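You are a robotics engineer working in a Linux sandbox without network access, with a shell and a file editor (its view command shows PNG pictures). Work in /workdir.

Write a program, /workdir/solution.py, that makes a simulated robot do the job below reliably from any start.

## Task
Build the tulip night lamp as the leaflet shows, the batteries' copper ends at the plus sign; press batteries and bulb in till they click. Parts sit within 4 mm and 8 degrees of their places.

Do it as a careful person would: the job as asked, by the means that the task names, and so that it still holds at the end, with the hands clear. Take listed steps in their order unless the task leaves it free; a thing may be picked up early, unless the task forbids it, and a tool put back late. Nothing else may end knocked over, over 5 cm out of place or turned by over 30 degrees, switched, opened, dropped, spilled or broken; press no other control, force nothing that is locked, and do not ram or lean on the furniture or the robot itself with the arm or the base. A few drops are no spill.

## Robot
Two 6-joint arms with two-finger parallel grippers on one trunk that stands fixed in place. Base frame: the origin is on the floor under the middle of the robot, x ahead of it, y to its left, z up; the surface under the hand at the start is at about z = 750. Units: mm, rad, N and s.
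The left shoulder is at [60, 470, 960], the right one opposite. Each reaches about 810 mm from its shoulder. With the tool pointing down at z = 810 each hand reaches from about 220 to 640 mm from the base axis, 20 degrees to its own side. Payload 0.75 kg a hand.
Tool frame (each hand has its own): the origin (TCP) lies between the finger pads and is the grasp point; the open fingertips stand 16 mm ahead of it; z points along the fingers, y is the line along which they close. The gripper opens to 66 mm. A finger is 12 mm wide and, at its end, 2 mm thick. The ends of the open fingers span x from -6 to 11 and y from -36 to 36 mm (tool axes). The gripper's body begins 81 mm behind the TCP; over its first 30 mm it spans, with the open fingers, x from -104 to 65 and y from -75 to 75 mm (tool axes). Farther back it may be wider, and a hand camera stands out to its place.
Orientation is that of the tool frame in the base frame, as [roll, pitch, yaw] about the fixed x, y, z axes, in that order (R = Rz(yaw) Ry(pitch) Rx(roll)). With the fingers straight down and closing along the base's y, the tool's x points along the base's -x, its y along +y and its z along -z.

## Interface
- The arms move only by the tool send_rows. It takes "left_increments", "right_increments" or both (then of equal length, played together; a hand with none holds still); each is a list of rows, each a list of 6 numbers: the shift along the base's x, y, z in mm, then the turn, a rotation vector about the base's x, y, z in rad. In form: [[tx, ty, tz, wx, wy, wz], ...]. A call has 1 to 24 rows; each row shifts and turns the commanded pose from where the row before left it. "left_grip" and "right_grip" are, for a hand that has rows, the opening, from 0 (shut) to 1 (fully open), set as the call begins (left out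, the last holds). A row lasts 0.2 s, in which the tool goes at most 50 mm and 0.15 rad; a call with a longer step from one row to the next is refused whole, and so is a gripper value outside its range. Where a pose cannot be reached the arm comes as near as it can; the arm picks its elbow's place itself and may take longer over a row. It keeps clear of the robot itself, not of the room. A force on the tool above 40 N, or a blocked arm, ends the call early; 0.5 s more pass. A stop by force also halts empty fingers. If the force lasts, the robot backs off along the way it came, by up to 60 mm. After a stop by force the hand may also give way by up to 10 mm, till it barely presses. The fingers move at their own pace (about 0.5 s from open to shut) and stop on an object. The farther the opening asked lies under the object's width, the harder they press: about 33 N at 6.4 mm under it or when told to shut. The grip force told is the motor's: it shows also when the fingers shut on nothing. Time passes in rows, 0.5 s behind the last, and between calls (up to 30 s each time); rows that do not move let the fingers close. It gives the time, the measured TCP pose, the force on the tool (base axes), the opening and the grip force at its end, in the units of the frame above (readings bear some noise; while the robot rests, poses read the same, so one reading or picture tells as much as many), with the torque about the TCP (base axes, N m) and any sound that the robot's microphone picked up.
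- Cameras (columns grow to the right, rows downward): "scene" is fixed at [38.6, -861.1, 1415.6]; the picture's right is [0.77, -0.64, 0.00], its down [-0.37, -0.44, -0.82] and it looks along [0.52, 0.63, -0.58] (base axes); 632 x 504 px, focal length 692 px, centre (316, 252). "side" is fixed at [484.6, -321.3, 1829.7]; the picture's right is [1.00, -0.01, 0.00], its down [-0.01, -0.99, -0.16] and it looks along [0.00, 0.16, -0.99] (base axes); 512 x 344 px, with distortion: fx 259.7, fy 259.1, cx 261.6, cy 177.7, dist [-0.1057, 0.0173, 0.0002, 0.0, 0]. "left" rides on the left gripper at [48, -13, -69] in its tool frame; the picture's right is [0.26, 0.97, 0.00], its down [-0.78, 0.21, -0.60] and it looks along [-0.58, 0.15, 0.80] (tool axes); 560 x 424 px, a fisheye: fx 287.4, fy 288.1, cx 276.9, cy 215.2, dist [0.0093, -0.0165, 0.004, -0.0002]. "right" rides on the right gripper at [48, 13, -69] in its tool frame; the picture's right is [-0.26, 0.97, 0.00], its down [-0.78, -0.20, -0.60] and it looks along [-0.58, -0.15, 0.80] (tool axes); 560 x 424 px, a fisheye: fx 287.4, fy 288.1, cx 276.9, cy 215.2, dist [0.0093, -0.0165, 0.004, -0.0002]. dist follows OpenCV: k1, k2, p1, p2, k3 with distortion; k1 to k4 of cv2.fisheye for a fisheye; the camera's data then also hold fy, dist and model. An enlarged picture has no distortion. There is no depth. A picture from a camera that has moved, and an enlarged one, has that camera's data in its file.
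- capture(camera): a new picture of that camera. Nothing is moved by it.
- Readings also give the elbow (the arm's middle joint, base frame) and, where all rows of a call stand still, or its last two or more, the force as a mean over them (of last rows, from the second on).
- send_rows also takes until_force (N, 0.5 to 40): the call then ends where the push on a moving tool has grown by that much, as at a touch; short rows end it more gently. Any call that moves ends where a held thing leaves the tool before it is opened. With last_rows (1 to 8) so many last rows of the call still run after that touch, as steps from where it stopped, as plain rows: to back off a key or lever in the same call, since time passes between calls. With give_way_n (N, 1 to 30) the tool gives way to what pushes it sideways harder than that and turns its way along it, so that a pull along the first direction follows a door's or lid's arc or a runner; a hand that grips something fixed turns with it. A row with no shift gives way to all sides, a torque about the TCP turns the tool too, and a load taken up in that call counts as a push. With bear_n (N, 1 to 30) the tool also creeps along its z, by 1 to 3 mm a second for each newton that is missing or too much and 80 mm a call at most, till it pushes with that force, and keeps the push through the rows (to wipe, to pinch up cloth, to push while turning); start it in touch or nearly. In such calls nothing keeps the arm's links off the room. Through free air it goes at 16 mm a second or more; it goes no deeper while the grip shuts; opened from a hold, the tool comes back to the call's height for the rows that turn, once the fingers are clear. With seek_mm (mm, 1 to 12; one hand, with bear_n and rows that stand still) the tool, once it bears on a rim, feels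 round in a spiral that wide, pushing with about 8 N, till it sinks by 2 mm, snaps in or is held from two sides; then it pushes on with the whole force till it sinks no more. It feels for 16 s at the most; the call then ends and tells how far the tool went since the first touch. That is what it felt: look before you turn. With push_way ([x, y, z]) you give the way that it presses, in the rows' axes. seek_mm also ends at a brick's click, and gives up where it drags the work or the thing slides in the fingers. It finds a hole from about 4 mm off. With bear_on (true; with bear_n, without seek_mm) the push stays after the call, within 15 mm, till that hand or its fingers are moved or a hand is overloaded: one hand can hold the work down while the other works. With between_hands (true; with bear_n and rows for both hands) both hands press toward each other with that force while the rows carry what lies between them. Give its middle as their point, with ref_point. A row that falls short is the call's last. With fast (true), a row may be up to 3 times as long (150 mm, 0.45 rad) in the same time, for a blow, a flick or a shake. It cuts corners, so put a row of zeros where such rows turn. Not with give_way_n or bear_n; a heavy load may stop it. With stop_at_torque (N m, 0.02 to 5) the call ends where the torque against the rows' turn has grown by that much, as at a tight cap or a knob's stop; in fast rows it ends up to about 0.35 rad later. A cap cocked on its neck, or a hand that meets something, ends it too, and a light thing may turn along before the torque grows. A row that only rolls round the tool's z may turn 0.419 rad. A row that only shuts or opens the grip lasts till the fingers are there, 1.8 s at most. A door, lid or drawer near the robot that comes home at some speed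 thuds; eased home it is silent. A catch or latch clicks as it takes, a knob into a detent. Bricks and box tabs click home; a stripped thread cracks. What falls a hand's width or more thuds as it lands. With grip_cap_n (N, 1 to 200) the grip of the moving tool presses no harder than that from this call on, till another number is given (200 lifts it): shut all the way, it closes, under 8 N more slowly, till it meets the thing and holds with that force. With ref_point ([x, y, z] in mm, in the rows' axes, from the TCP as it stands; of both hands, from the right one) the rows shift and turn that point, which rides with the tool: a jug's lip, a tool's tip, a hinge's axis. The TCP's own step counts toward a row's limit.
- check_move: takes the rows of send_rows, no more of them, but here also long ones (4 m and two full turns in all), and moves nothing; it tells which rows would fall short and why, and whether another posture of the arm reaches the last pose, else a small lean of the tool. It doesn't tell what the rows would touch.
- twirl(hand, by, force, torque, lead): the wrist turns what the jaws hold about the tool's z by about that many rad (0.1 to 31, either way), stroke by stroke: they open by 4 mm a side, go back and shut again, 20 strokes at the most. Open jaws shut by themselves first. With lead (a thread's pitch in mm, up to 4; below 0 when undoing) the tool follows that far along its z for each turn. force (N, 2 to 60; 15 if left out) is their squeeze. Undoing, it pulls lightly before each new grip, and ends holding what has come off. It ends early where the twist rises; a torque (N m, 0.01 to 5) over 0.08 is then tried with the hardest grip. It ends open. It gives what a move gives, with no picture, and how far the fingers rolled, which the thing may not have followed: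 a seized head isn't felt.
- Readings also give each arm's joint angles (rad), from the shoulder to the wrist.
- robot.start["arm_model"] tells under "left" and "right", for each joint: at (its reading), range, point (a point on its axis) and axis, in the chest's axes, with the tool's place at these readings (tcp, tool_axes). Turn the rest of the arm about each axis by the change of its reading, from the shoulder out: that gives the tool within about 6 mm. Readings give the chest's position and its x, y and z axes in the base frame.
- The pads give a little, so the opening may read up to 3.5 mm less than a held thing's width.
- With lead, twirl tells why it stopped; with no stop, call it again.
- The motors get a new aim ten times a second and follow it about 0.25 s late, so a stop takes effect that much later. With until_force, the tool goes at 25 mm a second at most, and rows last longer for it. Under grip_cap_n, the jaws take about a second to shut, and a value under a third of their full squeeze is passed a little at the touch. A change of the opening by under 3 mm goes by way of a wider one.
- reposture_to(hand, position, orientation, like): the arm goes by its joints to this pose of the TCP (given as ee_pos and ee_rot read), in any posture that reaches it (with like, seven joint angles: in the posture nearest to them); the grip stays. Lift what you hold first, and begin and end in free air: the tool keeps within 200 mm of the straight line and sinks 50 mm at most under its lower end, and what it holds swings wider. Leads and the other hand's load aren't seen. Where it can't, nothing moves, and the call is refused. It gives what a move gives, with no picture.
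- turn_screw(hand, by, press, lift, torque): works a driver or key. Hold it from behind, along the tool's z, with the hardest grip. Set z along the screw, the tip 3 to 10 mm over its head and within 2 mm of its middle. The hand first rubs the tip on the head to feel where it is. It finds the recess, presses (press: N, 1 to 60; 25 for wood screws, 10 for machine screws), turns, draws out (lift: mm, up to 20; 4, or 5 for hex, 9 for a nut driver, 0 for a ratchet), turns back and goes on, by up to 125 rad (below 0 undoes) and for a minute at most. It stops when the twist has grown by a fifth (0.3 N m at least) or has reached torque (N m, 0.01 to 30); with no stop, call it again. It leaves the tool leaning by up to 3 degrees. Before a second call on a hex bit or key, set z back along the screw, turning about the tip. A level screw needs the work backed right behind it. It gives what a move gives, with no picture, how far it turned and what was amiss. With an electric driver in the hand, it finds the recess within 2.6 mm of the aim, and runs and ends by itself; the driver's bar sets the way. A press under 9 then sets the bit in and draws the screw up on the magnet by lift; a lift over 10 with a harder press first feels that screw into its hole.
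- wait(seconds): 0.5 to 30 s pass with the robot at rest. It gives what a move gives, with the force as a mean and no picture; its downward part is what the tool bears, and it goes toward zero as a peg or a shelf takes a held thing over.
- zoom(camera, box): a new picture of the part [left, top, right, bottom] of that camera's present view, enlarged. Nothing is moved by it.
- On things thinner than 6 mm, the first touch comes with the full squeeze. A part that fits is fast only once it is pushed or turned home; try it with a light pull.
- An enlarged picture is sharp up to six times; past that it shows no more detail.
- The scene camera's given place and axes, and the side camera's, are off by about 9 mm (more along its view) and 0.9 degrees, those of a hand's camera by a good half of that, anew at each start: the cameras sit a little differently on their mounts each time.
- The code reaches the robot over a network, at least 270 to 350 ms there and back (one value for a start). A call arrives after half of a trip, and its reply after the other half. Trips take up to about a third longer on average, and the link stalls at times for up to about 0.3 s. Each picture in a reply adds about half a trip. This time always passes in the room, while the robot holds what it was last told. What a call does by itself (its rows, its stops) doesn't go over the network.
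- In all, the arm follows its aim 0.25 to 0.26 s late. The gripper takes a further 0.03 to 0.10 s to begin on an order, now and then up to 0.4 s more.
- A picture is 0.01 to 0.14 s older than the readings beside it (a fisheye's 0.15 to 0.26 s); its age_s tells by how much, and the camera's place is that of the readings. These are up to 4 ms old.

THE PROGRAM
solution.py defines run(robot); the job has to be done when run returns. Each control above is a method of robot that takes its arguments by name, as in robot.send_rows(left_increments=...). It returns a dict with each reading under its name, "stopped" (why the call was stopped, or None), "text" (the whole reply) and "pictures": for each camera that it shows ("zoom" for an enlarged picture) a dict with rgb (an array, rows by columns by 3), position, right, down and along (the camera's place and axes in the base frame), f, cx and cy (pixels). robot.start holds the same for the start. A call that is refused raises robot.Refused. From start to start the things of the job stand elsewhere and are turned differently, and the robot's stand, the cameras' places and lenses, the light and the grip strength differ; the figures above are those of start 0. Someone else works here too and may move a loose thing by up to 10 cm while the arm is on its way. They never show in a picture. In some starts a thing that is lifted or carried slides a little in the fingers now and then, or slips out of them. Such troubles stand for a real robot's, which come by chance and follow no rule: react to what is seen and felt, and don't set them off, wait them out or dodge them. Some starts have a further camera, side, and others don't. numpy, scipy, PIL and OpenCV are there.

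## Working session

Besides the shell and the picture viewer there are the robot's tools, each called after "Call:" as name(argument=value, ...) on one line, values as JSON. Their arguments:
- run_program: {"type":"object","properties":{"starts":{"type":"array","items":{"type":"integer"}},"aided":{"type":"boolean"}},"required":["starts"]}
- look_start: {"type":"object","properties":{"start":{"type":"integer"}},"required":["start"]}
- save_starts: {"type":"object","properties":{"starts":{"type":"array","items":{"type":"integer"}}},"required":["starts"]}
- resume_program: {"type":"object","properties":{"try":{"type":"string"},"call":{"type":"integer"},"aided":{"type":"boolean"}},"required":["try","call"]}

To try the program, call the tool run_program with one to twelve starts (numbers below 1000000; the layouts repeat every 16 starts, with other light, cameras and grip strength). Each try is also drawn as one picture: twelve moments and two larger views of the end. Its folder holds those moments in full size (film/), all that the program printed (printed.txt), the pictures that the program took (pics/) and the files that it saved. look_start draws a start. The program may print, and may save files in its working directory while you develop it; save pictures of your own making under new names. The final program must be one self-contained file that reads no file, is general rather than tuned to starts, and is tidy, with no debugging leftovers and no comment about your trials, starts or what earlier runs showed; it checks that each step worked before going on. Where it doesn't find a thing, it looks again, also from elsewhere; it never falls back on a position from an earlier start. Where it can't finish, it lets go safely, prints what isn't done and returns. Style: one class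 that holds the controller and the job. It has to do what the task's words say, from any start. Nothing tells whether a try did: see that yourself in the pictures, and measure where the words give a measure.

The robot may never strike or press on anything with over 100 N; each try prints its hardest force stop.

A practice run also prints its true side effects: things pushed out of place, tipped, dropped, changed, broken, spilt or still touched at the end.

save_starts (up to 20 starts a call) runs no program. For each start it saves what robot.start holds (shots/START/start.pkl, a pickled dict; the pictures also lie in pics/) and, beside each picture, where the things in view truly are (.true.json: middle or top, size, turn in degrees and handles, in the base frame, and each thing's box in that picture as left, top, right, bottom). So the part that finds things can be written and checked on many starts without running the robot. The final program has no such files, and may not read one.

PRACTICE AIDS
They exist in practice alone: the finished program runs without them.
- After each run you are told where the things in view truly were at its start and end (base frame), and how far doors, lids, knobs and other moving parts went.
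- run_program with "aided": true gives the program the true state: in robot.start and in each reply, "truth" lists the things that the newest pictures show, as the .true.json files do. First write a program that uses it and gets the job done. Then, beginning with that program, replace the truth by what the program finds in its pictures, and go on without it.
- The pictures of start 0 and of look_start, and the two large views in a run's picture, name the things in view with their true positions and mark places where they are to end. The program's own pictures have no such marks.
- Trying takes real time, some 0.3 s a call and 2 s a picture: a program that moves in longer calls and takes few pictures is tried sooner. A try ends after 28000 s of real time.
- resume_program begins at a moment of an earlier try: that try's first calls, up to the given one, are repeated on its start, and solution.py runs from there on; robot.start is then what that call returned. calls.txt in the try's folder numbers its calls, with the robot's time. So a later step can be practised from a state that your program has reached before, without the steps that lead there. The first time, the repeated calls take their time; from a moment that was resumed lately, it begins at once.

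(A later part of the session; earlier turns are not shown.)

```bash
cd /workdir && cat src/c_parts.py
```

```text
# ---------------------------------------------------------------- the things on the table

ROUND = 36
PLUS = (35.3, 2.6, 10.7)
RACK = np.array([(x, 41, 8) for x in (-75, 0, 75)])
DECK_HOLES = [rot(Z * a) @ X * 20.1 for a in np.radians([90, 210, 330])]


def solid(pieces, step=2., fuzz=0., turns=1, sign=None, rests=(), marks=(), headings=1):
    """A shape, and what tells it in a picture.

    step spaces the points of its outline and fuzz tells how ragged its pink edges are. It looks the same after
    each of so many turns about z. sign is the colour, radius and place of its most telling patch, rests are
    the ways it can lie on the table, each with the number of headings to try, and marks are coloured points
    that tell which of so many headings it has.
    """
    skin = []
    for part in pieces:
        sides = zip(part.corners, np.roll(part.corners, -1, 0))
        a, b = np.vstack([part.corners] + [spread(start, end, 15) for start, end in sides]).T
        if part.kind == 'lathe':
            skin += [apply(part.T @ turn, np.c_[a, 0 * a, b]) for turn in spins(12)]
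        else:
            skin += [apply(part.T, np.c_[a, b, 0 * a + z]) for z in (0, part.height)]
    skin = np.vstack(skin)
    hull = skin[ConvexHull(skin).vertices]
    skin = skin[np.unique(np.round(skin / 8), axis=0, return_index=True)[1]]
    middle = (hull.min(0) + hull.max(0)) / 2
    return Record(pieces=pieces, step=step, fuzz=fuzz, turns=turns, sign=sign, rests=rests, marks=marks,
                  headings=headings, skin=skin, hull=hull, middle=middle, squash=np.eye(3),
                  radius=np.linalg.norm(hull - middle, axis=1).max())


def squashed(shape, way, share):
    """The shape pressed together along a direction, to a share of its width."""
    return Record(**{**vars(shape), 'squash': np.eye(3) - (1 - share) * np.outer(way, way)})


def standing(height, headings):
    return pose(p=Z * height), headings


def lying(height, rise):
    return pose(frame([np.cos(rise), 0, np.sin(rise)], Z), Z * height), 24


def foot_wall(colour):
    rim = [(66, 2.5), (66, 40.8), (64, 43), (58.9, 43), (56.9, 41.4)]
    inside = [(56.9, 30), (52.5, 30), (52.5, 10.7), (0, 10.7), (0, 0), (63.5, 0)]
    return lathe([(r, z, colour) for r, z in rim] + [(r, z, None) for r, z in inside])


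def foot_shape():
    pieces = [foot_wall('wood')]
    for y in (-21, 21):
        pieces.append(box((-26.1, y - 3.9, 10.7), (26.1, y + 3.9, 12.2), 'black'))
        for end in (-1, 1):
            pieces.append(box((26.1 * end, y - 7.2, 10.7), (28.9 * end, y + 7.2, 23.4), 'black'))
            pieces += [box((17.3 * end, y + 7.8 * side, 10.7), (22.7 * end, y + 9.9 * side, 20.9), 'black')
                       for side in (-1, 1)]
    arm = np.array([(5.4, -2), (5.4, 2), (2, 2)])
    plus = np.vstack([arm @ rot(Z * k * np.pi / 2)[:2, :2].T for k in range(4)]) + PLUS[:2]
    strips = [(x, y, 12.2) for x in (-12, -4, 4, 12) for y in (-21, 21)]
    return solid(pieces + [prism(plus, 'red', .2, pose(p=Z * 10.7))], sign=('wood', 60, Z * 30),
                 rests=[standing(0, 1)], marks=[('black', strips), ('red', [PLUS] * 8)], headings=120)


def closed_foot_shape():
    """The foot once the deck hides its inside; its wood looks pale through the dome."""
    return solid([foot_wall('pale')], turns=ROUND, sign=('wood', 60, Z * 30), rests=[standing(0, 1)])


def board_shape():
    pegs = [box((x - 3, y - 1.5, 8), (x + 3, y + 1.5, 14), None) for x in (-90, -50, -15, 25) for y in (-41, -60)]
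    pieces = [box((-120, -85, 0), (120, 85, 8), 'wood', False), box((-87, 29, 8), (87, 53, 28), 'wood'),
              box((73, -62, 8), (97, -38, 22), 'wood'), box((67, -10, 8), (83, 6, 16), None)]
    return solid(pieces + pegs, 4., sign=('wood', 95, Z * 8), rests=[standing(0, 24)],
                 marks=[('pink', [hole + 91 * Z for hole in RACK])], headings=2)


def leaflet_shape():
    slope = pose(frame([-.84, 0, .55], -Y))
    hem = piece('prism', [(-140, 0, 'white'), (140, 0, 'white'), (140, 120, None), (-140, 120, 'white')], slope, .5)
    return solid([hem, prism([(2, 0), (243, 0), (243, 352), (232, 352)], None, 280, pose(rot(X * np.pi / 2), Y * 140))], 6.)


def deck_shape():
    body = lathe([(2.2, 0, None), (56.1, 0, 'green'), (56.1, 4, 'green'), (27.8, 4, 'green'), (27.8, 24, 'green'),
                  (27, 24, None), (26, 24, None), (26, 17, None), (14, 17, None), (14, 24, None), (13, 24, 'green'),
                  (7.2, 24, 'gold'), (4.5, 24, 'green'), (2.2, 20.7, 'hole')])
    bush = [(2.2, 17, None), (6, 17, None), (6, 24, None), (4.3, 24, 'green'), (2.2, 20.7, 'hole')]
    return solid([body] + [lathe(bush, pose(p=hole)) for hole in DECK_HOLES], turns=3, sign=('green', 50, Z * 10),
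                 rests=[standing(4, 1)], marks=[('hole', [hole + Z * 21.5 for hole in DECK_HOLES])], headings=40)


def battery_shape():
    return solid([lathe([(0, -25, 'teal'), (6.7, -25, 'teal'), (7.05, -24.6, 'teal'), (7.05, 9.1, 'copper'),
                         (7.05, 23.2, 'copper'), (6.7, 23.6, 'any'), (0, 23.6, None)])],
                 1., turns=ROUND, sign=('teal', 10, Z * -8), rests=[lying(10, 0)])


def bulb_shape():
    return solid([lathe([(0, 0, 'gold'), (.9, 0, 'gold'), (2.05, 2, 'gold'), (2.05, 14.1, 'white'),
                         (6.45, 14.1, 'white'), (6.45, 25.9, 'white'), (5.9, 25.9, 'cream'), (8, 31.5, 'cream'),
                         (8, 40.4, 'cream'), (5, 45.2, 'cream'), (0, 45.2, None)])],
                 1., turns=ROUND, sign=('cream', 8, Z * 35), rests=[lying(8, .09)])


def tulip_shape():
    head = [(3.9, 75), (8.8, 80), (11.3, 85), (12.4, 91), (11.2, 97), (9.8, 102), (8.2, 105)]
    stem = [(0, 0), (.6, 0), (1.95, 2.5), (1.95, 69)]
    return solid([lathe([(r, z, 'stem') for r, z in stem] + [(r, z, 'pink') for r, z in head] + [(0, 105, None)])],
                 1., 1.2, ROUND, sign=('pink', 13, Z * 91), rests=[standing(7, 1), lying(4, .11)])


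def dome_shape():
    crown = [(55.5 * np.cos(a), 85.5 + 55.5 * np.sin(a), 'glass') for a in np.linspace(0, 1.08, 6)]
    return solid([lathe([(0, 0, None), (55.5, 0, 'glass')] + crown + [(15, 138.9, None), (0, 138.9, None)]),
                  lathe([(0, 139, 'wood'), (15, 139, 'wood'), (15, 142.7, 'wood'), (7.9, 142.7, 'wood'),
                         (7.9, 165.1, 'wood'), (5.8, 168, 'wood'), (0, 168, None)])],
                 turns=ROUND, sign=('knob', 13, Z * 150), rests=[(pose(rot(Y * .08), Z * 7), 8)])


def ring_shape():
    a = np.arange(16) * np.pi / 8
    loops = [prism(np.c_[x + 10.65 * np.cos(a), 9 + 7.5 * np.sin(a)], 'pink', 12.05,
                   pose(rot(X * np.pi / 2), Y * -11.65)) for x in (-11.8, 11.8)]
    tube = lathe([(8.75, 0, 'pink'), (13.55, 0, 'pink'), (13.55, 14, 'pink'), (8.75, 14, 'pink')], merges=True)
    return solid([tube] + loops, 1., sign=('pink', 20, (0, -8, 10)), rests=[standing(4, 24)])


SHAPES = {'foot': foot_shape(), 'lamp': closed_foot_shape(), 'board': board_shape(), 'deck': deck_shape(),
          'battery': battery_shape(), 'bulb': bulb_shape(), 'tulip': tulip_shape(), 'dome': dome_shape(),
          'ring': ring_shape(), 'leaflet': leaflet_shape(),
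          'stand': solid([box((-300, -560, 0), (190, 560, 835), None)]),
          'unseen': solid([box((620, -500, 0), (900, 500, 1150), None)])}
```

```bash
cd /workdir && cat src/d_vision.py
```

```text
# ---------------------------------------------------------------- pictures


def ramp(x, zero, one):
    return np.clip((x - zero) / (one - zero), 0, 1)


def band(x, a, b, c, d):
    return ramp(x, a, b) * ramp(x, d, c)


COLOURS = {
    'wood': lambda h, s, v: band(h, 14, 22, 42, 52) * ramp(s, .22, .36) * ramp(v, .08, .16),
    'pale': lambda h, s, v: band(h, 8, 18, 44, 56) * ramp(s, .07, .17) * ramp(v, .08, .16),
    'knob': lambda h, s, v: band(h, 14, 22, 40, 48) * ramp(s, .26, .55) * ramp(v, .12, .25),
    'black': lambda h, s, v: ramp(s + v, .8, .58),
    'red': lambda h, s, v: band(h, -20, -10, 8, 16) * ramp(s, .45, .6) * ramp(v, .12, .2),
    'green': lambda h, s, v: band(h, 75, 90, 130, 145) * ramp(s, .2, .32) * ramp(v, .05, .1),
    'stem': lambda h, s, v: band(h, 112, 128, 165, 178) * ramp(s, .2, .35) * ramp(v, .04, .09),
    'hole': lambda h, s, v: 1 - v,
    'teal': lambda h, s, v: band(h, 162, 174, 198, 210) * ramp(s, .22, .38) * ramp(v, .06, .12),
    'copper': lambda h, s, v: band(h, 0, 8, 23, 29) * ramp(s, .42, .58) * ramp(v, .12, .22),
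    'pink': lambda h, s, v: band(h, -48, -38, -14, -4) * ramp(s, .18, .3) * ramp(v, .1, .2),
    'gold': lambda h, s, v: band(h, 28, 36, 62, 75) * ramp(s, .22, .4) * ramp(v, .12, .22),
    'cream': lambda h, s, v: band(h, 36, 43, 65, 85) * band(s, .05, .12, .4, .55) * ramp(v, .25, .42),
    'white': lambda h, s, v: ramp(s, .2, .1) * ramp(v, .25, .42),
    'glass': lambda h, s, v: np.sqrt(v * (1 - s)),
    'any': lambda h, s, v: .6 + 0 * v,
}


def member(colour, rgb):
    """How well each pixel fits a colour's name, from 0 to 1."""
    h, s, v = cv2.split(cv2.cvtColor(rgb.astype(np.float32) / 255, cv2.COLOR_RGB2HSV))
    return COLOURS[colour](np.where(h > 270, h - 360, h), s, v).astype(np.float32)


def colour_gains(rgb):
    """The gains that take the cast out of a camera's greys."""
    pixels = cv2.GaussianBlur(rgb.astype(np.float32), (0, 0), 2).reshape(-1, 3)
    greys = pixels[(np.ptp(pixels, axis=1) < .2 * pixels.max(1)) & (pixels.max(1) > 25)]
    return np.median(greys.mean(1, keepdims=True) / greys, 0) * np.float32([1, 1.01, .99])


def tint(view, colour, blur):
    """Where a view shows a colour, blurred by so many pixels."""
    key = colour, round(max(.6, blur), 1)
    if key not in view.tints:
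        view.tints[key] = cv2.GaussianBlur(member(colour, view.tone) * (1 - view.mask), (0, 0), key[1])
    return view.tints[key]


def lens_of(picture):
    return Record(f=np.array([picture['f'], picture.get('fy', picture['f'])]),
                  centre=np.array([picture['cx'], picture['cy']]),
                  k=np.array(picture['dist']) if picture.get('model') == 'fisheye' else None)


def camera_of(picture):
    u, _, vt = np.linalg.svd(np.array([picture[axis] for axis in ('right', 'down', 'along')]).T)
    return pose(u @ vt, picture['position'])


def bend(k, t):
    return t * (1 + t ** 2 * (k[0] + t ** 2 * (k[1] + t ** 2 * (k[2] + t ** 2 * k[3]))))


def project(lens, points):
    """Pixels of points given in the camera's axes."""
    flat, depth = points[..., :2], points[..., 2:]
    if lens.k is None:
        return flat / np.maximum(depth, 1e-3) * lens.f + lens.centre
    r = np.linalg.norm(flat, axis=-1, keepdims=True) + 1e-9
    return flat / r * bend(lens.k, np.arctan2(r, depth)) * lens.f + lens.centre


def pixels_of(view, points):
    return project(view.lens, apply(inv(view.T), points))


def rays_of(view, pixels):
    """Directions of sight, in the base frame."""
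    flat = (np.asarray(pixels, float) - view.lens.centre) / view.lens.f
    r = np.linalg.norm(flat, axis=-1, keepdims=True) + 1e-9
    t = np.arctan(r) if view.lens.k is None else r - (bend(view.lens.k, r) - r)
    return np.concatenate([flat / r * np.sin(t), np.cos(t)], -1) @ view.T[:3, :3].T


def sample(image, pixels, outside=None):
    at = np.asarray(pixels, np.float32)
    border = dict(borderMode=cv2.BORDER_REPLICATE) if outside is None else dict(borderValue=outside)
    return cv2.remap(image, at[..., 0], at[..., 1], cv2.INTER_LINEAR, **border)


def covered(view, pixels):
    """Whether pixels lie outside the picture or behind the fingers."""
    return sample(view.mask, pixels, 1.) > .3


# ---------------------------------------------------------------- fitting a shape to pictures

FINEST = .7
FEWEST = 10
ALIKE = 8


def find_edges(view, shape, T, reach, others):
    """For each point of the shape's outline, the likeliest edge within reach pixels across it."""
    seen = inv(view.T) @ T
    points, tangents, ways, colours = outline(shape, inv(seen)[:3, 3], [(s, inv(T) @ P) for s, P in others])
    pixels = project(view.lens, apply(seen, points))
    keep = ~covered(view, pixels[None])[0] if len(points) else np.zeros(0, bool)
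    if keep.sum() < 8:
        return None
    points, tangents, ways, colours, pixels = (a[keep] for a in (points, tangents, ways, colours, pixels))
    across = unit(project(view.lens, apply(seen, points + .05 * tangents)) - pixels)[:, ::-1] * (1, -1)
    across *= np.sign(((project(view.lens, apply(seen, points + .05 * ways)) - pixels) * across).sum(1))[:, None]
    offsets = np.arange(-int(2 * reach) - 7, int(2 * reach) + 8) / 2
    tone = sample(view.tone, pixels[:, None] + across[:, None] * offsets[None, :, None])
    fits = np.zeros(tone.shape[:2], np.float32)
    for colour in set(colours):
        fits[colours == colour] = member(colour, tone[colours == colour])
    slope = np.linalg.norm(tone[:, 7:-3] - tone[:, 3:-7], axis=2)
    worth = (slope / (slope + 12) * fits[:, :-10] * (1 - .7 * fits[:, 10:]))[:, 1:-1]
    worth *= (slope[:, 1:-1] >= slope[:, :-2]) & (slope[:, 1:-1] > slope[:, 2:])
    offsets = offsets[6:-6]
    best, row = np.argmax(worth * np.exp(-.7 * (offsets / reach) ** 2), 1), np.arange(len(points))
    a, b, c = (slope[row, best + i] for i in range(3))
    offset = offsets[best] + np.clip(.25 * (a - c) / np.minimum(a - 2 * b + c, -1e-6), -.25, .25)
    return Record(points=points, across=across, colours=colours, worth=worth[row, best],
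                  targets=pixels + across * offset[:, None])


def misfit(view, edges, T):
    """The edges' distances from the outline, and how these change with the shape's pose."""
    seen = inv(view.T) @ T
    pixels = project(view.lens, apply(seen, edges.points))
    moved = project(view.lens, apply(seen, edges.points + .01 * np.eye(3)[:, None]))
    G = ((moved - pixels) * edges.across).sum(2).T / .01
    return ((edges.targets - pixels) * edges.across).sum(1), np.hstack([G, np.cross(edges.points, G)])


def coarser(view, point, grain):
    """The view with pixels no finer than grain mm at the point; its own grain is told."""
    own = np.linalg.norm(point - view.T[:3, 3]) / view.lens.f[0]
    k = min(1., own / grain)
    tone, mask = (cv2.resize(image, None, fx=k, fy=k, interpolation=cv2.INTER_AREA)
                  for image in (view.tone, view.mask))
    lens = Record(f=view.lens.f * k, centre=(view.lens.centre + .5) * k - .5, k=view.lens.k)
    return Record(lens=lens, T=view.T, tone=tone, mask=mask, tints={}, grain=own / k)


def fit(views, shape, T, error, spreads, others=(), pivot=np.eye(4)):
    """The shape's pose, as the first view has it, that best explains the edges in all the views.

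    It is drawn toward the pose T, which is up to error mm off and is trusted to the six spreads along and about
    the axes of a pivot in its own frame. Each further camera may be a little off, and each view may swell or
    shrink the outline.
    """
    plays = [1e-3] + [1. if view.arm is views[0].arm else 3. for view in views[1:]]
    spreads = np.concatenate([spreads] + [[play, play, play, .5, .5] for play in plays])
    start, own = T, np.zeros((len(views), 5))
    trust = block_diag(pivot[:3, :3].T, pivot[:3, :3].T, np.eye(own.size))
    trust[:3, 3:6] = np.cross(pivot[:3, 3], pivot[:3, :3].T)
    trust /= spreads[:, None]
    for reach in [error, *np.geomspace(error, FINEST, 2 + int(1.6 * np.log(error / FINEST))), FINEST]:
        scaled = [coarser(view, apply(T, shape.middle), reach / 4) for view in views]
        found = [find_edges(view, shape, shifted(T, slip), max(2.5, (reach + shape.fuzz) / view.grain), others)
                 for view, slip in zip(scaled, own[:, :3])]
        for width in (2.5, 1.5, 1.):
            off = inv(start) @ T
            rates = [trust @ block_diag(off[:3, :3], off[:3, :3], np.eye(own.size))]
            misses = [-np.r_[untwist(inv(pivot) @ off @ pivot), own.ravel()] / spreads]
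            for i, (view, edges) in enumerate(zip(scaled, found)):
                if edges is None:
                    continue
                r, J = misfit(view, edges, shifted(T, own[i, :3]))
                fuzzy = (edges.colours == 'pink') & (shape.fuzz > 0)
                blur = np.hypot(1, fuzzy * shape.fuzz / view.grain)
                edges.good = (abs(r) < np.maximum(1.3 * blur, .45 / view.grain)) & (edges.worth > .07)
                swell = np.c_[~fuzzy, fuzzy] * blur[:, None]
                r -= swell @ own[i, 3:]
                weight = np.sqrt(np.minimum(3 * edges.worth, 1) / ALIKE) / (1 + (r / width / blur) ** 2) / blur
                rate = np.c_[J, np.kron(np.eye(len(views))[i], np.c_[J[:, :3] @ T[:3, :3].T, swell])]
                rates.append(rate * weight[:, None])
                misses.append(r * weight)
            rates = np.vstack(rates)
            doubt = np.linalg.inv(rates.T @ rates)
            step = doubt @ rates.T @ np.concatenate(misses)
            T, own = T @ twist(step[:6]), own + step[6:].reshape(-1, 5)
    good, colours = (found[0].good, found[0].colours) if found[0] else np.zeros((2, 0))
    shares = [good[colours == colour].sum() / ((colours == colour).sum() + FEWEST) for colour in set(colours)]
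    return Record(T=T, view=views[0], share=good.sum() / (len(good) + FEWEST), even=np.mean(shares or [0]),
                  count=len(good), doubt=doubt[:6, :6], edges=found, slips=own[:, :3], scaled=scaled)


def likeness(view, shape, poses, width):
    """How well the shape's colours fill its outline, for many poses that look much alike."""
    seen = inv(view.T) @ np.asarray(poses)
    points, _, ways, colours = outline(shape, inv(seen[len(seen) // 2])[:3, 3])
    pick = slice(None, None, max(1, len(points) // 120))
    points, ways, colours = points[pick], ways[pick], colours[pick]
    total = np.zeros(len(seen))
    for colour, sign in product(set(colours) - {'any'}, (1, -1)):
        at = (points - sign * width * ways)[colours == colour]
        pixels = project(view.lens, np.einsum('kij,nj->kni', seen[:, :3, :3], at) + seen[:, None, :3, 3])
        total += sign * sample(tint(view, colour, width / 2 / view.grain), pixels, 0.).sum(1)
    return total / max(1, len(points))


def search(view, shape, starts, error, count=1, turn=0.):
    """The few poses at which the shape's colours match best, each within error mm and a turn of one of the starts."""
    middle = apply(starts[0], shape.middle)
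    steps, scaled, found = np.linspace(-error, error, 11), coarser(view, middle, error / 16), []
    shifts = np.array(list(product(steps, steps, steps[2::3]))) @ frame(middle - view.T[:3, 3]).T
    for T in starts:
        poses = np.tile(T, (len(shifts), 1, 1))
        poses[:, :3, 3] += shifts
        scores = likeness(scaled, shape, poses, min(error / 4, 2.5 * shape.step))
        found.append((scores.max(), poses[scores.argmax()]))
    best = [T for _, T in sorted(found, key=lambda item: -item[0])[:count]]
    if error < 9:
        return best
    turns = {-2 * turn / 3, 0, 2 * turn / 3}
    return [search(view, shape, [swung(T, apply(T, shape.middle), Z * a) for a in turns], error / 3, 1, turn / 3)[0]
            for T in best]


def turn_to_marks(view, shape, T):
    """The pose turned about its axis if that clearly brings the shape's marks onto their colours."""
    poses = T @ np.array(spins(shape.headings, 2 * np.pi / shape.turns))
    scaled, total = coarser(view, T[:3, 3], .5), 0
    for colour, points in shape.marks:
        pixels = pixels_of(scaled, np.array([apply(P, points) for P in poses]))
        total += sample(tint(scaled, colour, 1.5 / scaled.grain), pixels, 0.).sum(1)
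    total[0] += .1 + .25 * np.ptp(total)
    return poses[np.argmax(total)]


def patches(view, colour, radius, level):
    """Places at a level where the view shows a patch of that colour and about that size, best first."""
    cell = max(2.5, radius / 8)
    xs, ys = np.arange(170, 700, cell), np.arange(-330, 330, cell) + view.T[1, 3]
    grid = np.stack(np.broadcast_arrays(xs[:, None], ys[None], level), -1)
    image = sample(tint(view, colour, .6), pixels_of(view, grid), 0.)
    inside, around = (cv2.GaussianBlur(image, (0, 0), k * radius / cell) for k in (.6, 1.5))
    score = inside - around
    peaks = np.argwhere((score > .04) & (score == cv2.dilate(score, np.ones((int(2 * radius / cell),) * 2))))
    return [grid[i, j] for i, j in sorted(peaks, key=lambda peak: -score[tuple(peak)])]


def recognise(view, shape, starts, error, others, spreads):
    """The best fit of a shape from any of the starts, which differ in heading; its marks then set the heading."""
    starts = search(view, shape, starts, error, 3, np.pi / len(starts) * (len(starts) > 1))
    best = max((fit([view], shape, T, 3 + shape.radius / 20, spreads, others=others) for T in starts),
               key=lambda result: result.share)
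    if shape.marks:
        best = fit([view], shape, turn_to_marks(view, shape, best.T), 2, spreads, others=others)
    return best


def unexplained(view, point, colour, others):
    """Whether none of the others is in front of a point, and none of that colour behind it."""
    eye = view.T[:3, 3]
    line = np.linspace(eye, point + (point - eye) * (point[2] - TABLE) / (eye[2] - point[2]), 200)
    for shape, T in others:
        alike = shape.sign and shape.sign[0] == colour.replace('knob', 'wood')
        points = apply(inv(T), line if alike else line[line[:, 2] >= point[2]])
        if any(distance(part, points).min() < (6 if alike else 1) for part in opaque(shape)):
            return False
    return True
```

```bash
cd /workdir && cat src/e_reach.py && sed -n 1,330p src/f_job.py
```

```text
# ---------------------------------------------------------------- the gripper and the room around it

OPEN = 66.
FINGER = [np.array([(x, y, z) for z, across, through in sections for x in across for y in through], float)
          for sections in ([(16, (-5, 10), (0, 2.5)), (-32, (-21, 20), (5.5, 24)), (-54, (-26, 22), (8, 25))],
                           [(-34, (0, 22), (5.5, 24)), (-42, (0, 28), (6, 25)), (-50, (0, 28), (7, 25)),
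                            (-66, (-24, 21), (8, 25))])]


def blend(points, count):
    """Points along all straight lines between the given ones."""
    share = np.linspace(0, 1, count)[:, None, None, None]
    return (points[:, None] * share + points[None] * (1 - share)).reshape(-1, points.shape[1])


def finger_mask(lens, mount, gap, size):
    """The pixels of a hand's camera that its fingers or its lens's rim cover."""
    mask = np.ones(size, np.uint8)
    cv2.circle(mask, tuple(int(c) for c in lens.centre), 296, 0, -1)
    for corners, side in product(FINGER, (-1, 1)):
        pixels = project(lens, apply(inv(mount), blend((corners + Y * gap / 2) * (1, side, 1), 7)))
        cv2.fillConvexPoly(mask, cv2.convexHull(np.round(pixels).astype(np.int32)), 1)
    return cv2.dilate(mask, np.ones((5, 5), np.uint8)).astype(np.float32)


@lru_cache
def gripper(hand, gap):
    """Balls (x, y, z, radius) that fill the gripper, in the tool's axes."""
    finger = []
    for back in (1, 4, 8, 13, 20, 30, 42, 58, 76):
        inner, outer = .117 * back, min(2.2 + .47 * back, 26)
        r = (outer - inner) / 2
        row = np.linspace(max(-5.5 - .29 * back, -25) + r, min(10.5 + .22 * back, 26) - r, 5 if back < 10 else 3)
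        finger += [(x, gap / 2 + inner + r, 16 - back, r) for x in row]
    body = [(x, y, -92, 14) for x in (-10, 10) for y in range(-63, 64, 21)]
    body += [(x, y, z, 19) for x, z in ((-50, -116), (-72, -119), (-89, -109)) for y in (-10, 10)]
    body += [(x, 13 if hand == 'right' else -13, z, r) for x, z, r in ((51, -80, 16), (30, -87, 10))]
    body += [(-10, 0, -120, 32), (-6, 0, -160, 38), (0, 0, -200, 42)]
    return np.vstack([finger, np.array(finger) * (1, -1, 1, 1), body])


def arm_balls(shoulder, tools, balls):
    """For each tool pose, the tool's balls and those of the forearm, in the base frame."""
    q = inverse(shoulder, tools)
    elbows = shoulder + Rotation.from_euler('ZY', q[:, :2]).apply(UPPER_ARM)
    forearm = np.linspace(tools[:, :3, 3] - HAND * tools[:, :3, 2], elbows, 6, axis=1)[:, 1:]
    centres = np.concatenate([balls[..., :3] @ tools[:, :3, :3].swapaxes(1, 2) + tools[:, None, :3, 3], forearm], 1)
    sizes = np.c_[np.broadcast_to(balls[..., 3], (len(q), balls.shape[-2])), np.full((len(q), 5), 42)]
    return np.dstack([centres, sizes])


def room(balls, things, floor=TABLE, enough=30.):
    """Each ball's gap to the floor and the things, as far as it is not more than enough."""
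    centres, sizes = balls[..., :3].reshape(-1, 3), balls[..., 3].ravel()
    gaps = np.minimum(centres[:, 2] - sizes - floor, enough)
    for thing in things:
        hull = apply(thing.T, thing.shape.hull)
        close = np.flatnonzero(np.maximum(hull.min(0) - centres, centres - hull.max(0)).max(1) < gaps + sizes)
        local = apply(inv(thing.T), centres[close])
        for part in thing.shape.pieces if len(close) else []:
            near = np.linalg.norm(local - part.centre, axis=1) - part.radius < gaps[close] + sizes[close]
            gaps[close[near]] = np.minimum(gaps[close[near]], distance(part, local[near]) - sizes[close[near]])
    return gaps.reshape(balls.shape[:-1])


def strain(shoulder, T):
    """How awkward a tool pose is for an arm; infinite means out of reach."""
    q = inverse(shoulder, T)
    stretch = np.linalg.norm(T[..., :3, 3] - HAND * T[..., :3, 2] - shoulder, axis=-1)
    spare = np.minimum(q - LOWEST, HIGHEST - q)
    cost = ((np.maximum(0, stretch - 555) / 25) ** 2 + 2 * (np.maximum(0, 1 - spare / .35) ** 2).sum(-1)
            + .1 * q[..., 3] ** 2 + .05 * q[..., 5] ** 2)
    return np.where((stretch > 596) | (spare.min(-1) < 0), np.inf, cost)


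def dead_band(shoulder, q):
    """How far each joint's aim runs ahead of it before it moves."""
    T, _, points = chain(shoulder, q)
    lever = np.hypot(*(points[3] + 80 * T[:3, 2] - shoulder)[:2])
    return np.array([3, 6 + lever / 52, 6.2, 3.8, 4, 2.6]) / 1000


def slant(shoulder, T):
    """A way down to a pose on which none of the three big joints rests: the joints' rates and the shift."""
    J = jacobian(shoulder, inverse(shoulder, T), T[:3, 3] - HAND * T[:3, 2])[:3, :3]
    levers = np.linalg.norm(J, axis=0)
    down = np.linalg.solve(J, -Z) * levers
    rates = np.where(down < -1e-6, -1, 1) * np.maximum(abs(down), .3) / levers
    return rates, J @ rates


def sweep(shoulder, vias, step):
    """Joint angles through the vias, setting off and stopping gently, with at most step mm from one to the next."""
    path = []
    for a, b in zip(vias, vias[1:]):
        poses = [forward(shoulder, q) for q in np.linspace(a, b, 7)]
        length = 6 * max(np.linalg.norm(step_between(A, B) * [1, 1, 1, 260, 260, 260]) for A, B in zip(poses, poses[1:]))
        count = int(np.ceil(length / step)) + 2 if length > .1 else 0
        pace = np.minimum(np.minimum(np.arange(count), np.arange(count)[::-1]) + 1, 3)
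        path += [a + (b - a) * share for share in np.cumsum(pace) / max(1, pace.sum())]
    return path


# ---------------------------------------------------------------- ways to hold the parts


def holds(width, point, depth, leans, openings=(12, 6), headings=(0,)):
    """Tool poses in a part's frame that pinch it at a point, so deep along the fingers.

    At a lean of 0 the fingers point down the part's axis; a positive lean lowers the camera. Each lean, in
    degrees, comes with its cost.
    """
    found = []
    for (lean, cost), (rank, opening), heading in product(leans.items(), enumerate(openings), headings):
        R = rot(Z * np.radians(heading)) @ rot(-Y * np.radians(lean)) @ DOWN
        found.append(Record(T=pose(R, point - R @ (2.5, 0, depth)), point=point, width=width,
                            gap=min(OPEN, width + opening), cost=cost + 1.5 * rank))
    return found


def handling(ways, reach_in, entry, hover, push=0, within=1., squeeze=200, pinch=OPEN, give=6, soft=False):
    """How a part is handled.

    The fingers go reach_in mm straight down around it. It goes the last entry mm straight down into its seat
    and is carried there no lower than hover mm above it; push is the most force its click may take, and it
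    has to be within so many mm of the seat's axis. The fingers press with at most squeeze N and aim at most
    pinch mm under its width; the opening may then read give mm less than that width. A soft part is squashed.
    """
    return Record(holds=ways, reach_in=reach_in, entry=entry, hover=hover, push=push, within=within,
                  squeeze=squeeze, pinch=pinch, give=give, soft=soft)


HANDLING = {
    'battery': handling([hold for tilt, depth in ((0, 11), (15, 12), (30, 13.5), (45, 15))
                         for hold in holds(14, Z * 0, depth, {side * 90 + way * tilt: (tilt / 25) ** 2
                                                              for side in (-1, 1) for way in (-1, 1)})], 14, 14, 45, 30, .6),
    'deck': handling(holds(55.6, Z * 16, 10, {0: .3, 12: 0, 24: .5, 36: 2}, (11,), range(0, 120, 15)), 18, 16, 40),
    'bulb': handling(holds(16, Z * 35, 12.5, {45: 1, 55: 0, 65: .2, 75: 1, 90: 1.5, 110: 1, 130: 2,
                                                  -45: 4, -60: 3, -75: 2.5, -90: 1.5, -110: 1, -130: 2}), 14, 17, 42, 30),
    'tulip': handling(holds(25, Z * 91, 7, {0: .6, 15: .1, 25: 0, 35: .2, 45: .8, 55: 2, 70: 4}, (11, 5)),
                      26, 26, 62, squeeze=12, give=17, soft=True),
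    'dome': handling(holds(15.8, Z * 157, 7, {0: 1, 12: .3, 22: 0, 32: .4, 42: 1.5}, (20,)), 22, 12, 120),
    'ring': handling(holds(27, np.array([0, 2.5, 8]), 12, {0: 0, 15: 0, 30: .8, -15: .4, -30: 1.5}, headings=(90, 270))
                     + holds(37, np.array([0, -5, 8]), 12, {0: 1.5, 15: 1.5, 30: 2, -15: 2, -30: 3}, headings=(0, 180)),
                     16, 28, 52, within=.7, pinch=1.1, soft=True),
}

# ---------------------------------------------------------------- the job

ERROR_SPREADS = np.array([.012, .012, .012, .05, .05, .05, 4, 4, 4, .01, .01, .01, 5, 5, 1.5])
STOCK = {'tulip': 3, 'deck': 1, 'dome': 1, 'battery': 2, 'bulb': 1, 'ring': 1}
LOOKOUTS = {'left': (260, 70), 'right': (-520, -330, -140)}
LEAFLET_PLACES = [shifted(spin(yaw), (x, y, TABLE))
                  for x, y, yaw in product(range(760, 470, -10), range(-360, 361, 20), (-.2, -.1, 0, .1, .2))]
SURE, FAIR = .68, .55
ON_TABLE = [4, 4, 3, .007, .007, .015]
LOOSE = [6, 6, 6, .1, .1, .15]
IN_HAND = [1.3, .8, 4, .04, .1, .04]


def new_thing(kind, T):
    return Record(kind=kind, shape=SHAPES[kind], T=T, views=[], failures=[])


def middle_of(thing):
    return apply(thing.T, thing.shape.middle)


def grounded(shape, T):
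    """The pose shifted so that the shape's middle is over the origin and its lowest point level with it."""
    return shifted(T, -np.r_[apply(T, shape.middle)[:2], apply(T, shape.hull)[:, 2].min()])


def misplacement(shape, T, seat):
    """How far, in mm and degrees, a part at T is from a seat."""
    off = inv(seat) @ T
    turn = 0 if shape.turns == ROUND else abs(wrap(yaw_of(off), 2 * np.pi / shape.turns))
    return np.linalg.norm(off[:3, 3]), np.degrees(max(angle(off[:3, 2], Z), turn))


class LampBuilder:
    """Moves the arms, keeps track of the things on the table and builds the lamp."""

    def __init__(self, robot):
        self.robot = robot
        self.arms = [Record(name=hand, shoulder=SHOULDERS[hand], slack=np.zeros(6), error=np.zeros(15), load=None,
                            lag=np.zeros(6), parked=False) for hand in ('right', 'left')]
        self.things = [new_thing('stand', np.eye(4)), new_thing('unseen', np.eye(4))]
        self.lamp, self.sightings, self.discord, self.clicked = [], [], 0, False
        self.floor = 945.
        self.random = np.random.default_rng(0)
        self.read(robot.start)
        for arm, other in zip(self.arms, self.arms[::-1]):
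            picture = robot.start['pictures'][arm.name]
            arm.other, arm.lens, arm.size = other, lens_of(picture), picture['rgb'].shape[:2]
            arm.mount, arm.gains = inv(self.tool(arm)) @ camera_of(picture), colour_gains(picture['rgb'])

    # ------------------------------------------------------------ moving

    def read(self, reply):
        self.reply = reply
        self.clicked |= any(sound in str(reply.get('heard')) for sound in ('click', 'snap'))
        for arm in self.arms:
            arm.q, arm.gap = joints_read(arm.name, reply), reply[arm.name + '_finger_gap']

    def joints(self, arm):
        return arm.q + arm.error[:6]

    def tool(self, arm):
        return forward(arm.shoulder, self.joints(arm))

    def mount(self, arm):
        return arm.mount @ twist(arm.error[6:12])

    def send(self, arm, rows, gap=None, **options):
        """Plays rows on one arm, and sets its opening; gives the reason if they were stopped."""
        if gap is not None:
            options[arm.name + '_grip'] = float(np.clip(gap / OPEN, 0, 1))
        arm.parked, start = False, self.tool(arm)
        for first in range(0, len(rows), 24):
            options[arm.name + '_increments'] = np.round(rows[first:first + 24], 5).tolist()
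            self.read(self.robot.send_rows(**options))
            self.trace('send', arm, rows)
            if arm.load and (arm.gap < 3 or 'left the tool' in str(self.reply['stopped'])):
                self.lose(arm)
            if self.reply['stopped']:
                arm.slack, arm.lag = np.zeros((2, 6))
                return self.reply['stopped']
        arm.lag = arm.lag + np.sum(rows, 0) - step_between(start, self.tool(arm))
        return None

    def follow(self, arm, path, gap=None):
        """Runs through joint angles; each joint's aim leads by its dead band, so that it does not stick."""
        q, rows = self.joints(arm), []
        aim = forward(arm.shoulder, q + arm.slack)
        for goal in path:
            moves = abs(goal - q) > 1.5e-3
            arm.slack = np.where(moves, np.sign(goal - q) * dead_band(arm.shoulder, goal), arm.slack)
            q, before = np.where(moves, goal, q), aim
            aim = forward(arm.shoulder, q + arm.slack)
            row = step_between(before, aim)
            count = int(max(np.linalg.norm(row[:3]) / 48, np.linalg.norm(row[3:]) / .145)) + 1
            rows += [row / count] * count
        return self.send(arm, rows + [np.zeros(6)], gap)

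    def line(self, arm, poses, step=10.):
        """Joint angles that take the tool along straight lines through the poses."""
        path = []
        for start, goal in zip(poses, poses[1:]):
            count = int(np.linalg.norm(step_between(start, goal) * [1, 1, 1, 200, 200, 200]) / step) + 1
            path += [inverse(arm.shoulder, between(start, goal, k / count)) for k in range(1, count + 1)]
        return path

    def rise(self, arm, height):
        start = self.tool(arm)
        return self.follow(arm, self.line(arm, [start, shifted(start, Z * height)]))

    def nudge(self, arm, shift):
        """Shifts the tool without turning it, which the arm does most finely."""
        count = int(np.linalg.norm(shift) / 6) + 1
        return self.send(arm, [np.r_[shift / count, 0, 0, 0]] * count + [np.zeros(6)])

    def glide(self, arm, goal, point, within):
        """Comes down on a slant until a point that rides with the tool is over the place where the goal puts it.

        A joint that turns back sticks at first, so a goal that has been passed is flown at anew.
        """
        rates, way = slant(arm.shoulder, goal)
        for attempt in range(12):
            now, allowed = self.tool(arm), within * (1 + attempt / 8)
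            shift = apply(goal, point) - apply(now, point)
            ahead = (inverse(arm.shoulder, shifted(now, shift - 1.5 * Z)) - self.joints(arm))[:3] / rates
            skewed = np.linalg.norm(step_between(now, goal)[3:]) > .026 + .003 * attempt
            if np.hypot(*shift[:2]) < allowed and -5 < shift[2] < 3 and not skewed:
                return True
            if skewed or ahead.min() < -2 * within:
                poses = [now, shifted(goal, -np.clip(ahead.max(), 20, 30) * way), shifted(goal, -8 * way)]
                stopped = self.follow(arm, self.line(arm, poses, 7))
            else:
                short = np.clip(.35 * ahead.min(), 0, 4) if np.linalg.norm(shift) > 5 else 0
                stopped = self.nudge(arm, shift - way * short)
            if stopped:
                break
        return False

    def sink(self, arm, goal, point, step):
        """Goes straight down to the goal in steps; gives the height above it at which something held it up."""
        arm.lag, self.clicked = np.zeros(6), False
        while True:
            left = apply(goal, point) - apply(self.tool(arm), point)
            drop = -left[2] / np.ceil(max(-left[2], .1) / step)
            if drop < .7 or arm.lag[2] < -4 or self.clicked:
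                return -left[2]
            if self.nudge(arm, np.r_[np.clip(left[:2], -.25 * drop, .25 * drop), -drop]):
                return apply(self.tool(arm), point)[2] - apply(goal, point)[2]

    def relax(self, arm):
        """Takes back the push that has built up since the tool began to sink."""
        if arm.lag[2] < -1.5:
            self.send(arm, [-arm.lag / 3] * 3)

    def balls(self, arm, gap=None):
        """Balls that fill the gripper, at its opening or the given one, and its load."""
        balls = gripper(arm.name, round(gap or arm.gap))
        if arm.load is None:
            return balls
        skin = apply(arm.held, arm.load.shape.skin)
        return np.vstack([balls, np.c_[skin, np.ones(len(skin))]])

    def besides(self, *things):
        """Everything that stands on the table but these."""
        skip = things + tuple(arm.load for arm in self.arms)
        return [thing for thing in self.things if all(thing is not other for other in skip)]

    def clearance(self, arm, tools, gap=None):
        """For each tool pose, the least gap between the arm with its load and everything else."""
        own = arm_balls(arm.shoulder, tools, self.balls(arm, gap))
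        theirs = arm_balls(arm.other.shoulder, self.tool(arm.other)[None], self.balls(arm.other))[0]
        large, theirs = own[:, own[0, :, 3] > 8, None], theirs[theirs[:, 3] > 8]
        apart = np.linalg.norm(large[..., :3] - theirs[:, :3], axis=3) - large[..., 3] - theirs[:, 3]
        return np.minimum(room(own, self.besides(), self.floor).min(1), apart.min((1, 2)) - 25)

    def raised(self, arm, T, level):
        """The tool's pose lifted to a level, and drawn in as far as that takes."""
        inward = unit((arm.shoulder - T[:3, 3]) * (1, 1, 0))
        poses = np.array([shifted(T, Z * max(0, level - T[2, 3]) + inward * back) for back in range(0, 200, 10)])
        return poses[np.argmax(strain(arm.shoulder, poses) < np.inf)]

    def travel(self, arm, goal, then=(), gap=None):
        """Goes to a pose through free air, by the lowest way that keeps clear, and then along a path."""
        ends, routes = np.array([self.tool(arm), goal]), []
        at_ends = self.clearance(arm, ends, gap)
        for level in range(790, 1200, 25):
            vias = np.array([ends[0], self.raised(arm, ends[0], level), self.raised(arm, goal, level), goal])
            vias = np.clip(inverse(arm.shoulder, vias), LOWEST - .1, HIGHEST + .1)
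            path = sweep(arm.shoulder, vias, 28 if arm.load else 40) + [vias[-1]]
            tools = np.array([forward(arm.shoulder, q) for q in path])
            away = np.linalg.norm(tools[:, None, :3, 3] - ends[:, :3, 3], axis=2)
            wanted = np.minimum(25, (at_ends - 2 + .15 * away).min(1))
            routes.append((min(0, (self.clearance(arm, tools, gap) - wanted).min()), -level, path))
            if routes[-1][0] == 0:
                break
        return self.follow(arm, max(routes)[2] + list(then), gap)

    def fly_in(self, arm, goal, height, gap=None):
        """Travels to a height over the goal and starts down the slant toward it."""
        way = slant(arm.shoulder, goal)[1]
        poses = [shifted(goal, -24 * way + Z * max(0, height - 24)), shifted(goal, -24 * way), shifted(goal, -13 * way)]
        return self.travel(arm, poses[0], self.line(arm, poses, 14), gap)

    def park(self, arm):
        if not arm.parked:
            self.travel(arm, pose(DOWN, (290, arm.shoulder[1] * .92, 1075)))
            arm.parked = True

    # ------------------------------------------------------------ looking

    def look(self, arm, points=None, margin=0.):
        """A view from a hand's camera: the whole of it, or enlarged on some points and a margin around them."""
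        view = Record(arm=arm, q=arm.q, lens=arm.lens, T=self.tool(arm) @ self.mount(arm), tints={},
                      mask=finger_mask(arm.lens, self.mount(arm), arm.gap, arm.size))
        if points is None:
            picture = self.robot.capture(camera=arm.name)['pictures'][arm.name]
        else:
            size = np.array(arm.size[::-1])
            pixels = np.clip(pixels_of(view, points), 0, size)
            spare = arm.lens.f[0] * margin / np.linalg.norm(points.mean(0) - view.T[:3, 3])
            half = np.clip(np.ptp(pixels, axis=0).max() / 2 + spare, 46, 180)
            centre = np.clip((pixels.min(0) + pixels.max(0)) / 2, half, size - half)
            corners = [int(c) for c in np.r_[centre - half, centre + half]]
            picture = self.robot.zoom(camera=arm.name, box=corners)['pictures']['zoom']
            view.lens = lens_of(picture)
            grid = np.stack(np.meshgrid(*(np.arange(n) for n in picture['rgb'].shape[1::-1])), -1)
            view.mask = sample(view.mask, project(arm.lens, rays_of(view, grid) @ view.T[:3, :3]), 1.)
        view.tone = cv2.GaussianBlur(picture['rgb'] * arm.gains, (0, 0), .6)
        self.trace('look', view)
        return view

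    def look_at(self, arm, things, margin):
        return self.look(arm, np.vstack([apply(thing.T, thing.shape.hull) for thing in things]), margin)

    def hiding(self, thing=None):
        """The shapes that may hide a thing."""
        for arm in self.arms:
            if arm.load:
                arm.load.T = self.tool(arm) @ arm.held
        return [(other.shape, other.T) for other in self.things
                if other is not thing and other.kind not in ('stand', 'unseen')]

    def vantages(self, arm, point, near, far, aside=0.):
        """Free postures from which the camera sees the point past the fingers, each with its strain and its ray."""
        mount, found = self.mount(arm), []
        heading = np.arctan2(*(point - arm.shoulder)[1::-1])
        ranges = [(-2.6, 2.6), (-.5, 1.), (-.4, .4), (-aside, aside), (-.4 - aside / 4, -.35), (near, far)]
        for yaw, tilt, lean, across, down, reach in self.random.uniform(*np.transpose(ranges), (700, 6)):
            R = rot(Z * (heading + yaw)) @ rot([lean, -tilt, 0]) @ DOWN
            ray = R @ mount[:3, :3] @ unit(np.array([across, down, 1]))
            if ray[2] < -.5:
                found.append(Record(T=pose(R, point - reach * ray - R @ mount[:3, 3]), ray=ray, reach=reach))
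        tools = np.array([v.T for v in found])
        for v, q, cost in zip(found, inverse(arm.shoulder, tools), strain(arm.shoulder, tools)):
            v.q, v.cost = q, cost
        return [v for v, gap in zip(found, self.clearance(arm, tools, OPEN)) if gap > 20 and v.cost < 4]

    def survey(self, arms):
        """Yields whole views of the table from above; each further round strays more from the usual lookouts."""
        for stray, arm in product((0, .5, 1), arms):
            self.park(arm.other)
            lookouts = sorted(LOOKOUTS[arm.name], key=lambda y: abs(y - self.tool(arm)[1, 3]))
            for y, tilt in product(lookouts, (0, .3)):
                x, across, yaw = self.random.uniform(-1, 1, 3) * stray * (40, 80, .8)
                R = rot(Z * (.2 * np.arctan2(y - arm.shoulder[1], 240) + yaw)) @ rot(-Y * tilt) @ DOWN
                self.travel(arm, pose(R, (310 + 100 * tilt + x, y + across, 1075)), gap=4)
                yield self.look(arm)

    def detect(self, view, kind, thing=None):
        """Looks closely at the likeliest unexplained patches of a kind's colour; gives the first that is one."""
        shape, others = SHAPES[kind], self.hiding(thing)
        colour, radius, patch = shape.sign
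        for rest, headings in shape.rests:
            offset = apply(rest, patch)
            places = [place for place in patches(view, colour, radius, TABLE + offset[2])
                      if unexplained(view, place, colour, others)]
            for place in places[:3]:
                starts = [pose(p=place) @ turn @ shifted(rest, -offset) for turn in spins(headings)]
                close = self.look(view.arm, np.vstack([apply(T, shape.hull) for T in starts]), 12)
                result = recognise(close, shape, starts, 6 + radius / 3, others, [8, 8, 8, .07, .07, .15])
                self.trace('fit', 'detect', new_thing(kind, starts[0]), result)
                if result.share > SURE:
                    return result
        return None

    # ------------------------------------------------------------ calibration

    def camera(self, arm, q, error):
        return forward(SHOULDERS[arm.name] + error[12:], q + error[:6]) @ arm.mount @ twist(error[6:12])

    def mismatch(self, sighting, error, T):
        return sighting.weight @ untwist(inv(self.camera(sighting.arm, sighting.q, error) @ sighting.seen) @ T)

    def adjust(self):
        """Solves for both arms' joint offsets, camera mounts and shoulders, and for the landmarks' places."""
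        marks = list({id(s.mark): s.mark for s in self.sightings}.values())

        def unpack(x):
            errors = {arm.name: error for arm, error in zip(self.arms, x[:30].reshape(2, 15) * ERROR_SPREADS)}
            return errors, {id(mark): shifted(spin(yaw), (a, b, TABLE))
                            for mark, (a, b, yaw) in zip(marks, x[30:].reshape(-1, 3))}

        def residuals(x):
            errors, places = unpack(x)
            return np.concatenate([x[:30]] + [self.mismatch(s, errors[s.arm.name], places[id(s.mark)])
                                              for s in self.sightings])

        start = [arm.error / ERROR_SPREADS for arm in self.arms] + [np.r_[m.T[:2, 3], yaw_of(m.T)] for m in marks]
        solved = least_squares(residuals, np.concatenate(start), method='lm', ftol=1e-4)
        errors, places = unpack(solved.x)
        for arm in self.arms:
            arm.error = errors[arm.name]
            arm.shoulder = SHOULDERS[arm.name] + arm.error[12:]
        for mark in marks:
            mark.T = places[id(mark)]
        self.discord = 2 * solved.cost

    def note_sighting(self, thing, result):
        """Adds a sighting; if it contradicts the arm's earlier ones of that landmark, it replaces them."""
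        view, noise = result.view, result.doubt + np.diag([.4] * 3 + [.003] * 3) ** 2
        sighting = Record(arm=view.arm, q=view.q, kind=thing.kind, mark=thing.mark, seen=inv(view.T) @ result.T,
                          weight=np.linalg.cholesky(np.linalg.inv(noise)).T)
        before = self.discord
        self.sightings.append(sighting)
        self.adjust()
        self.trace('sighting', self.discord - before)
        if self.discord > before + 25:
            self.sightings = [s for s in self.sightings if s.arm is not view.arm or s.kind != thing.kind] + [sighting]
            sighting.mark = thing.mark = Record(T=result.T)
```

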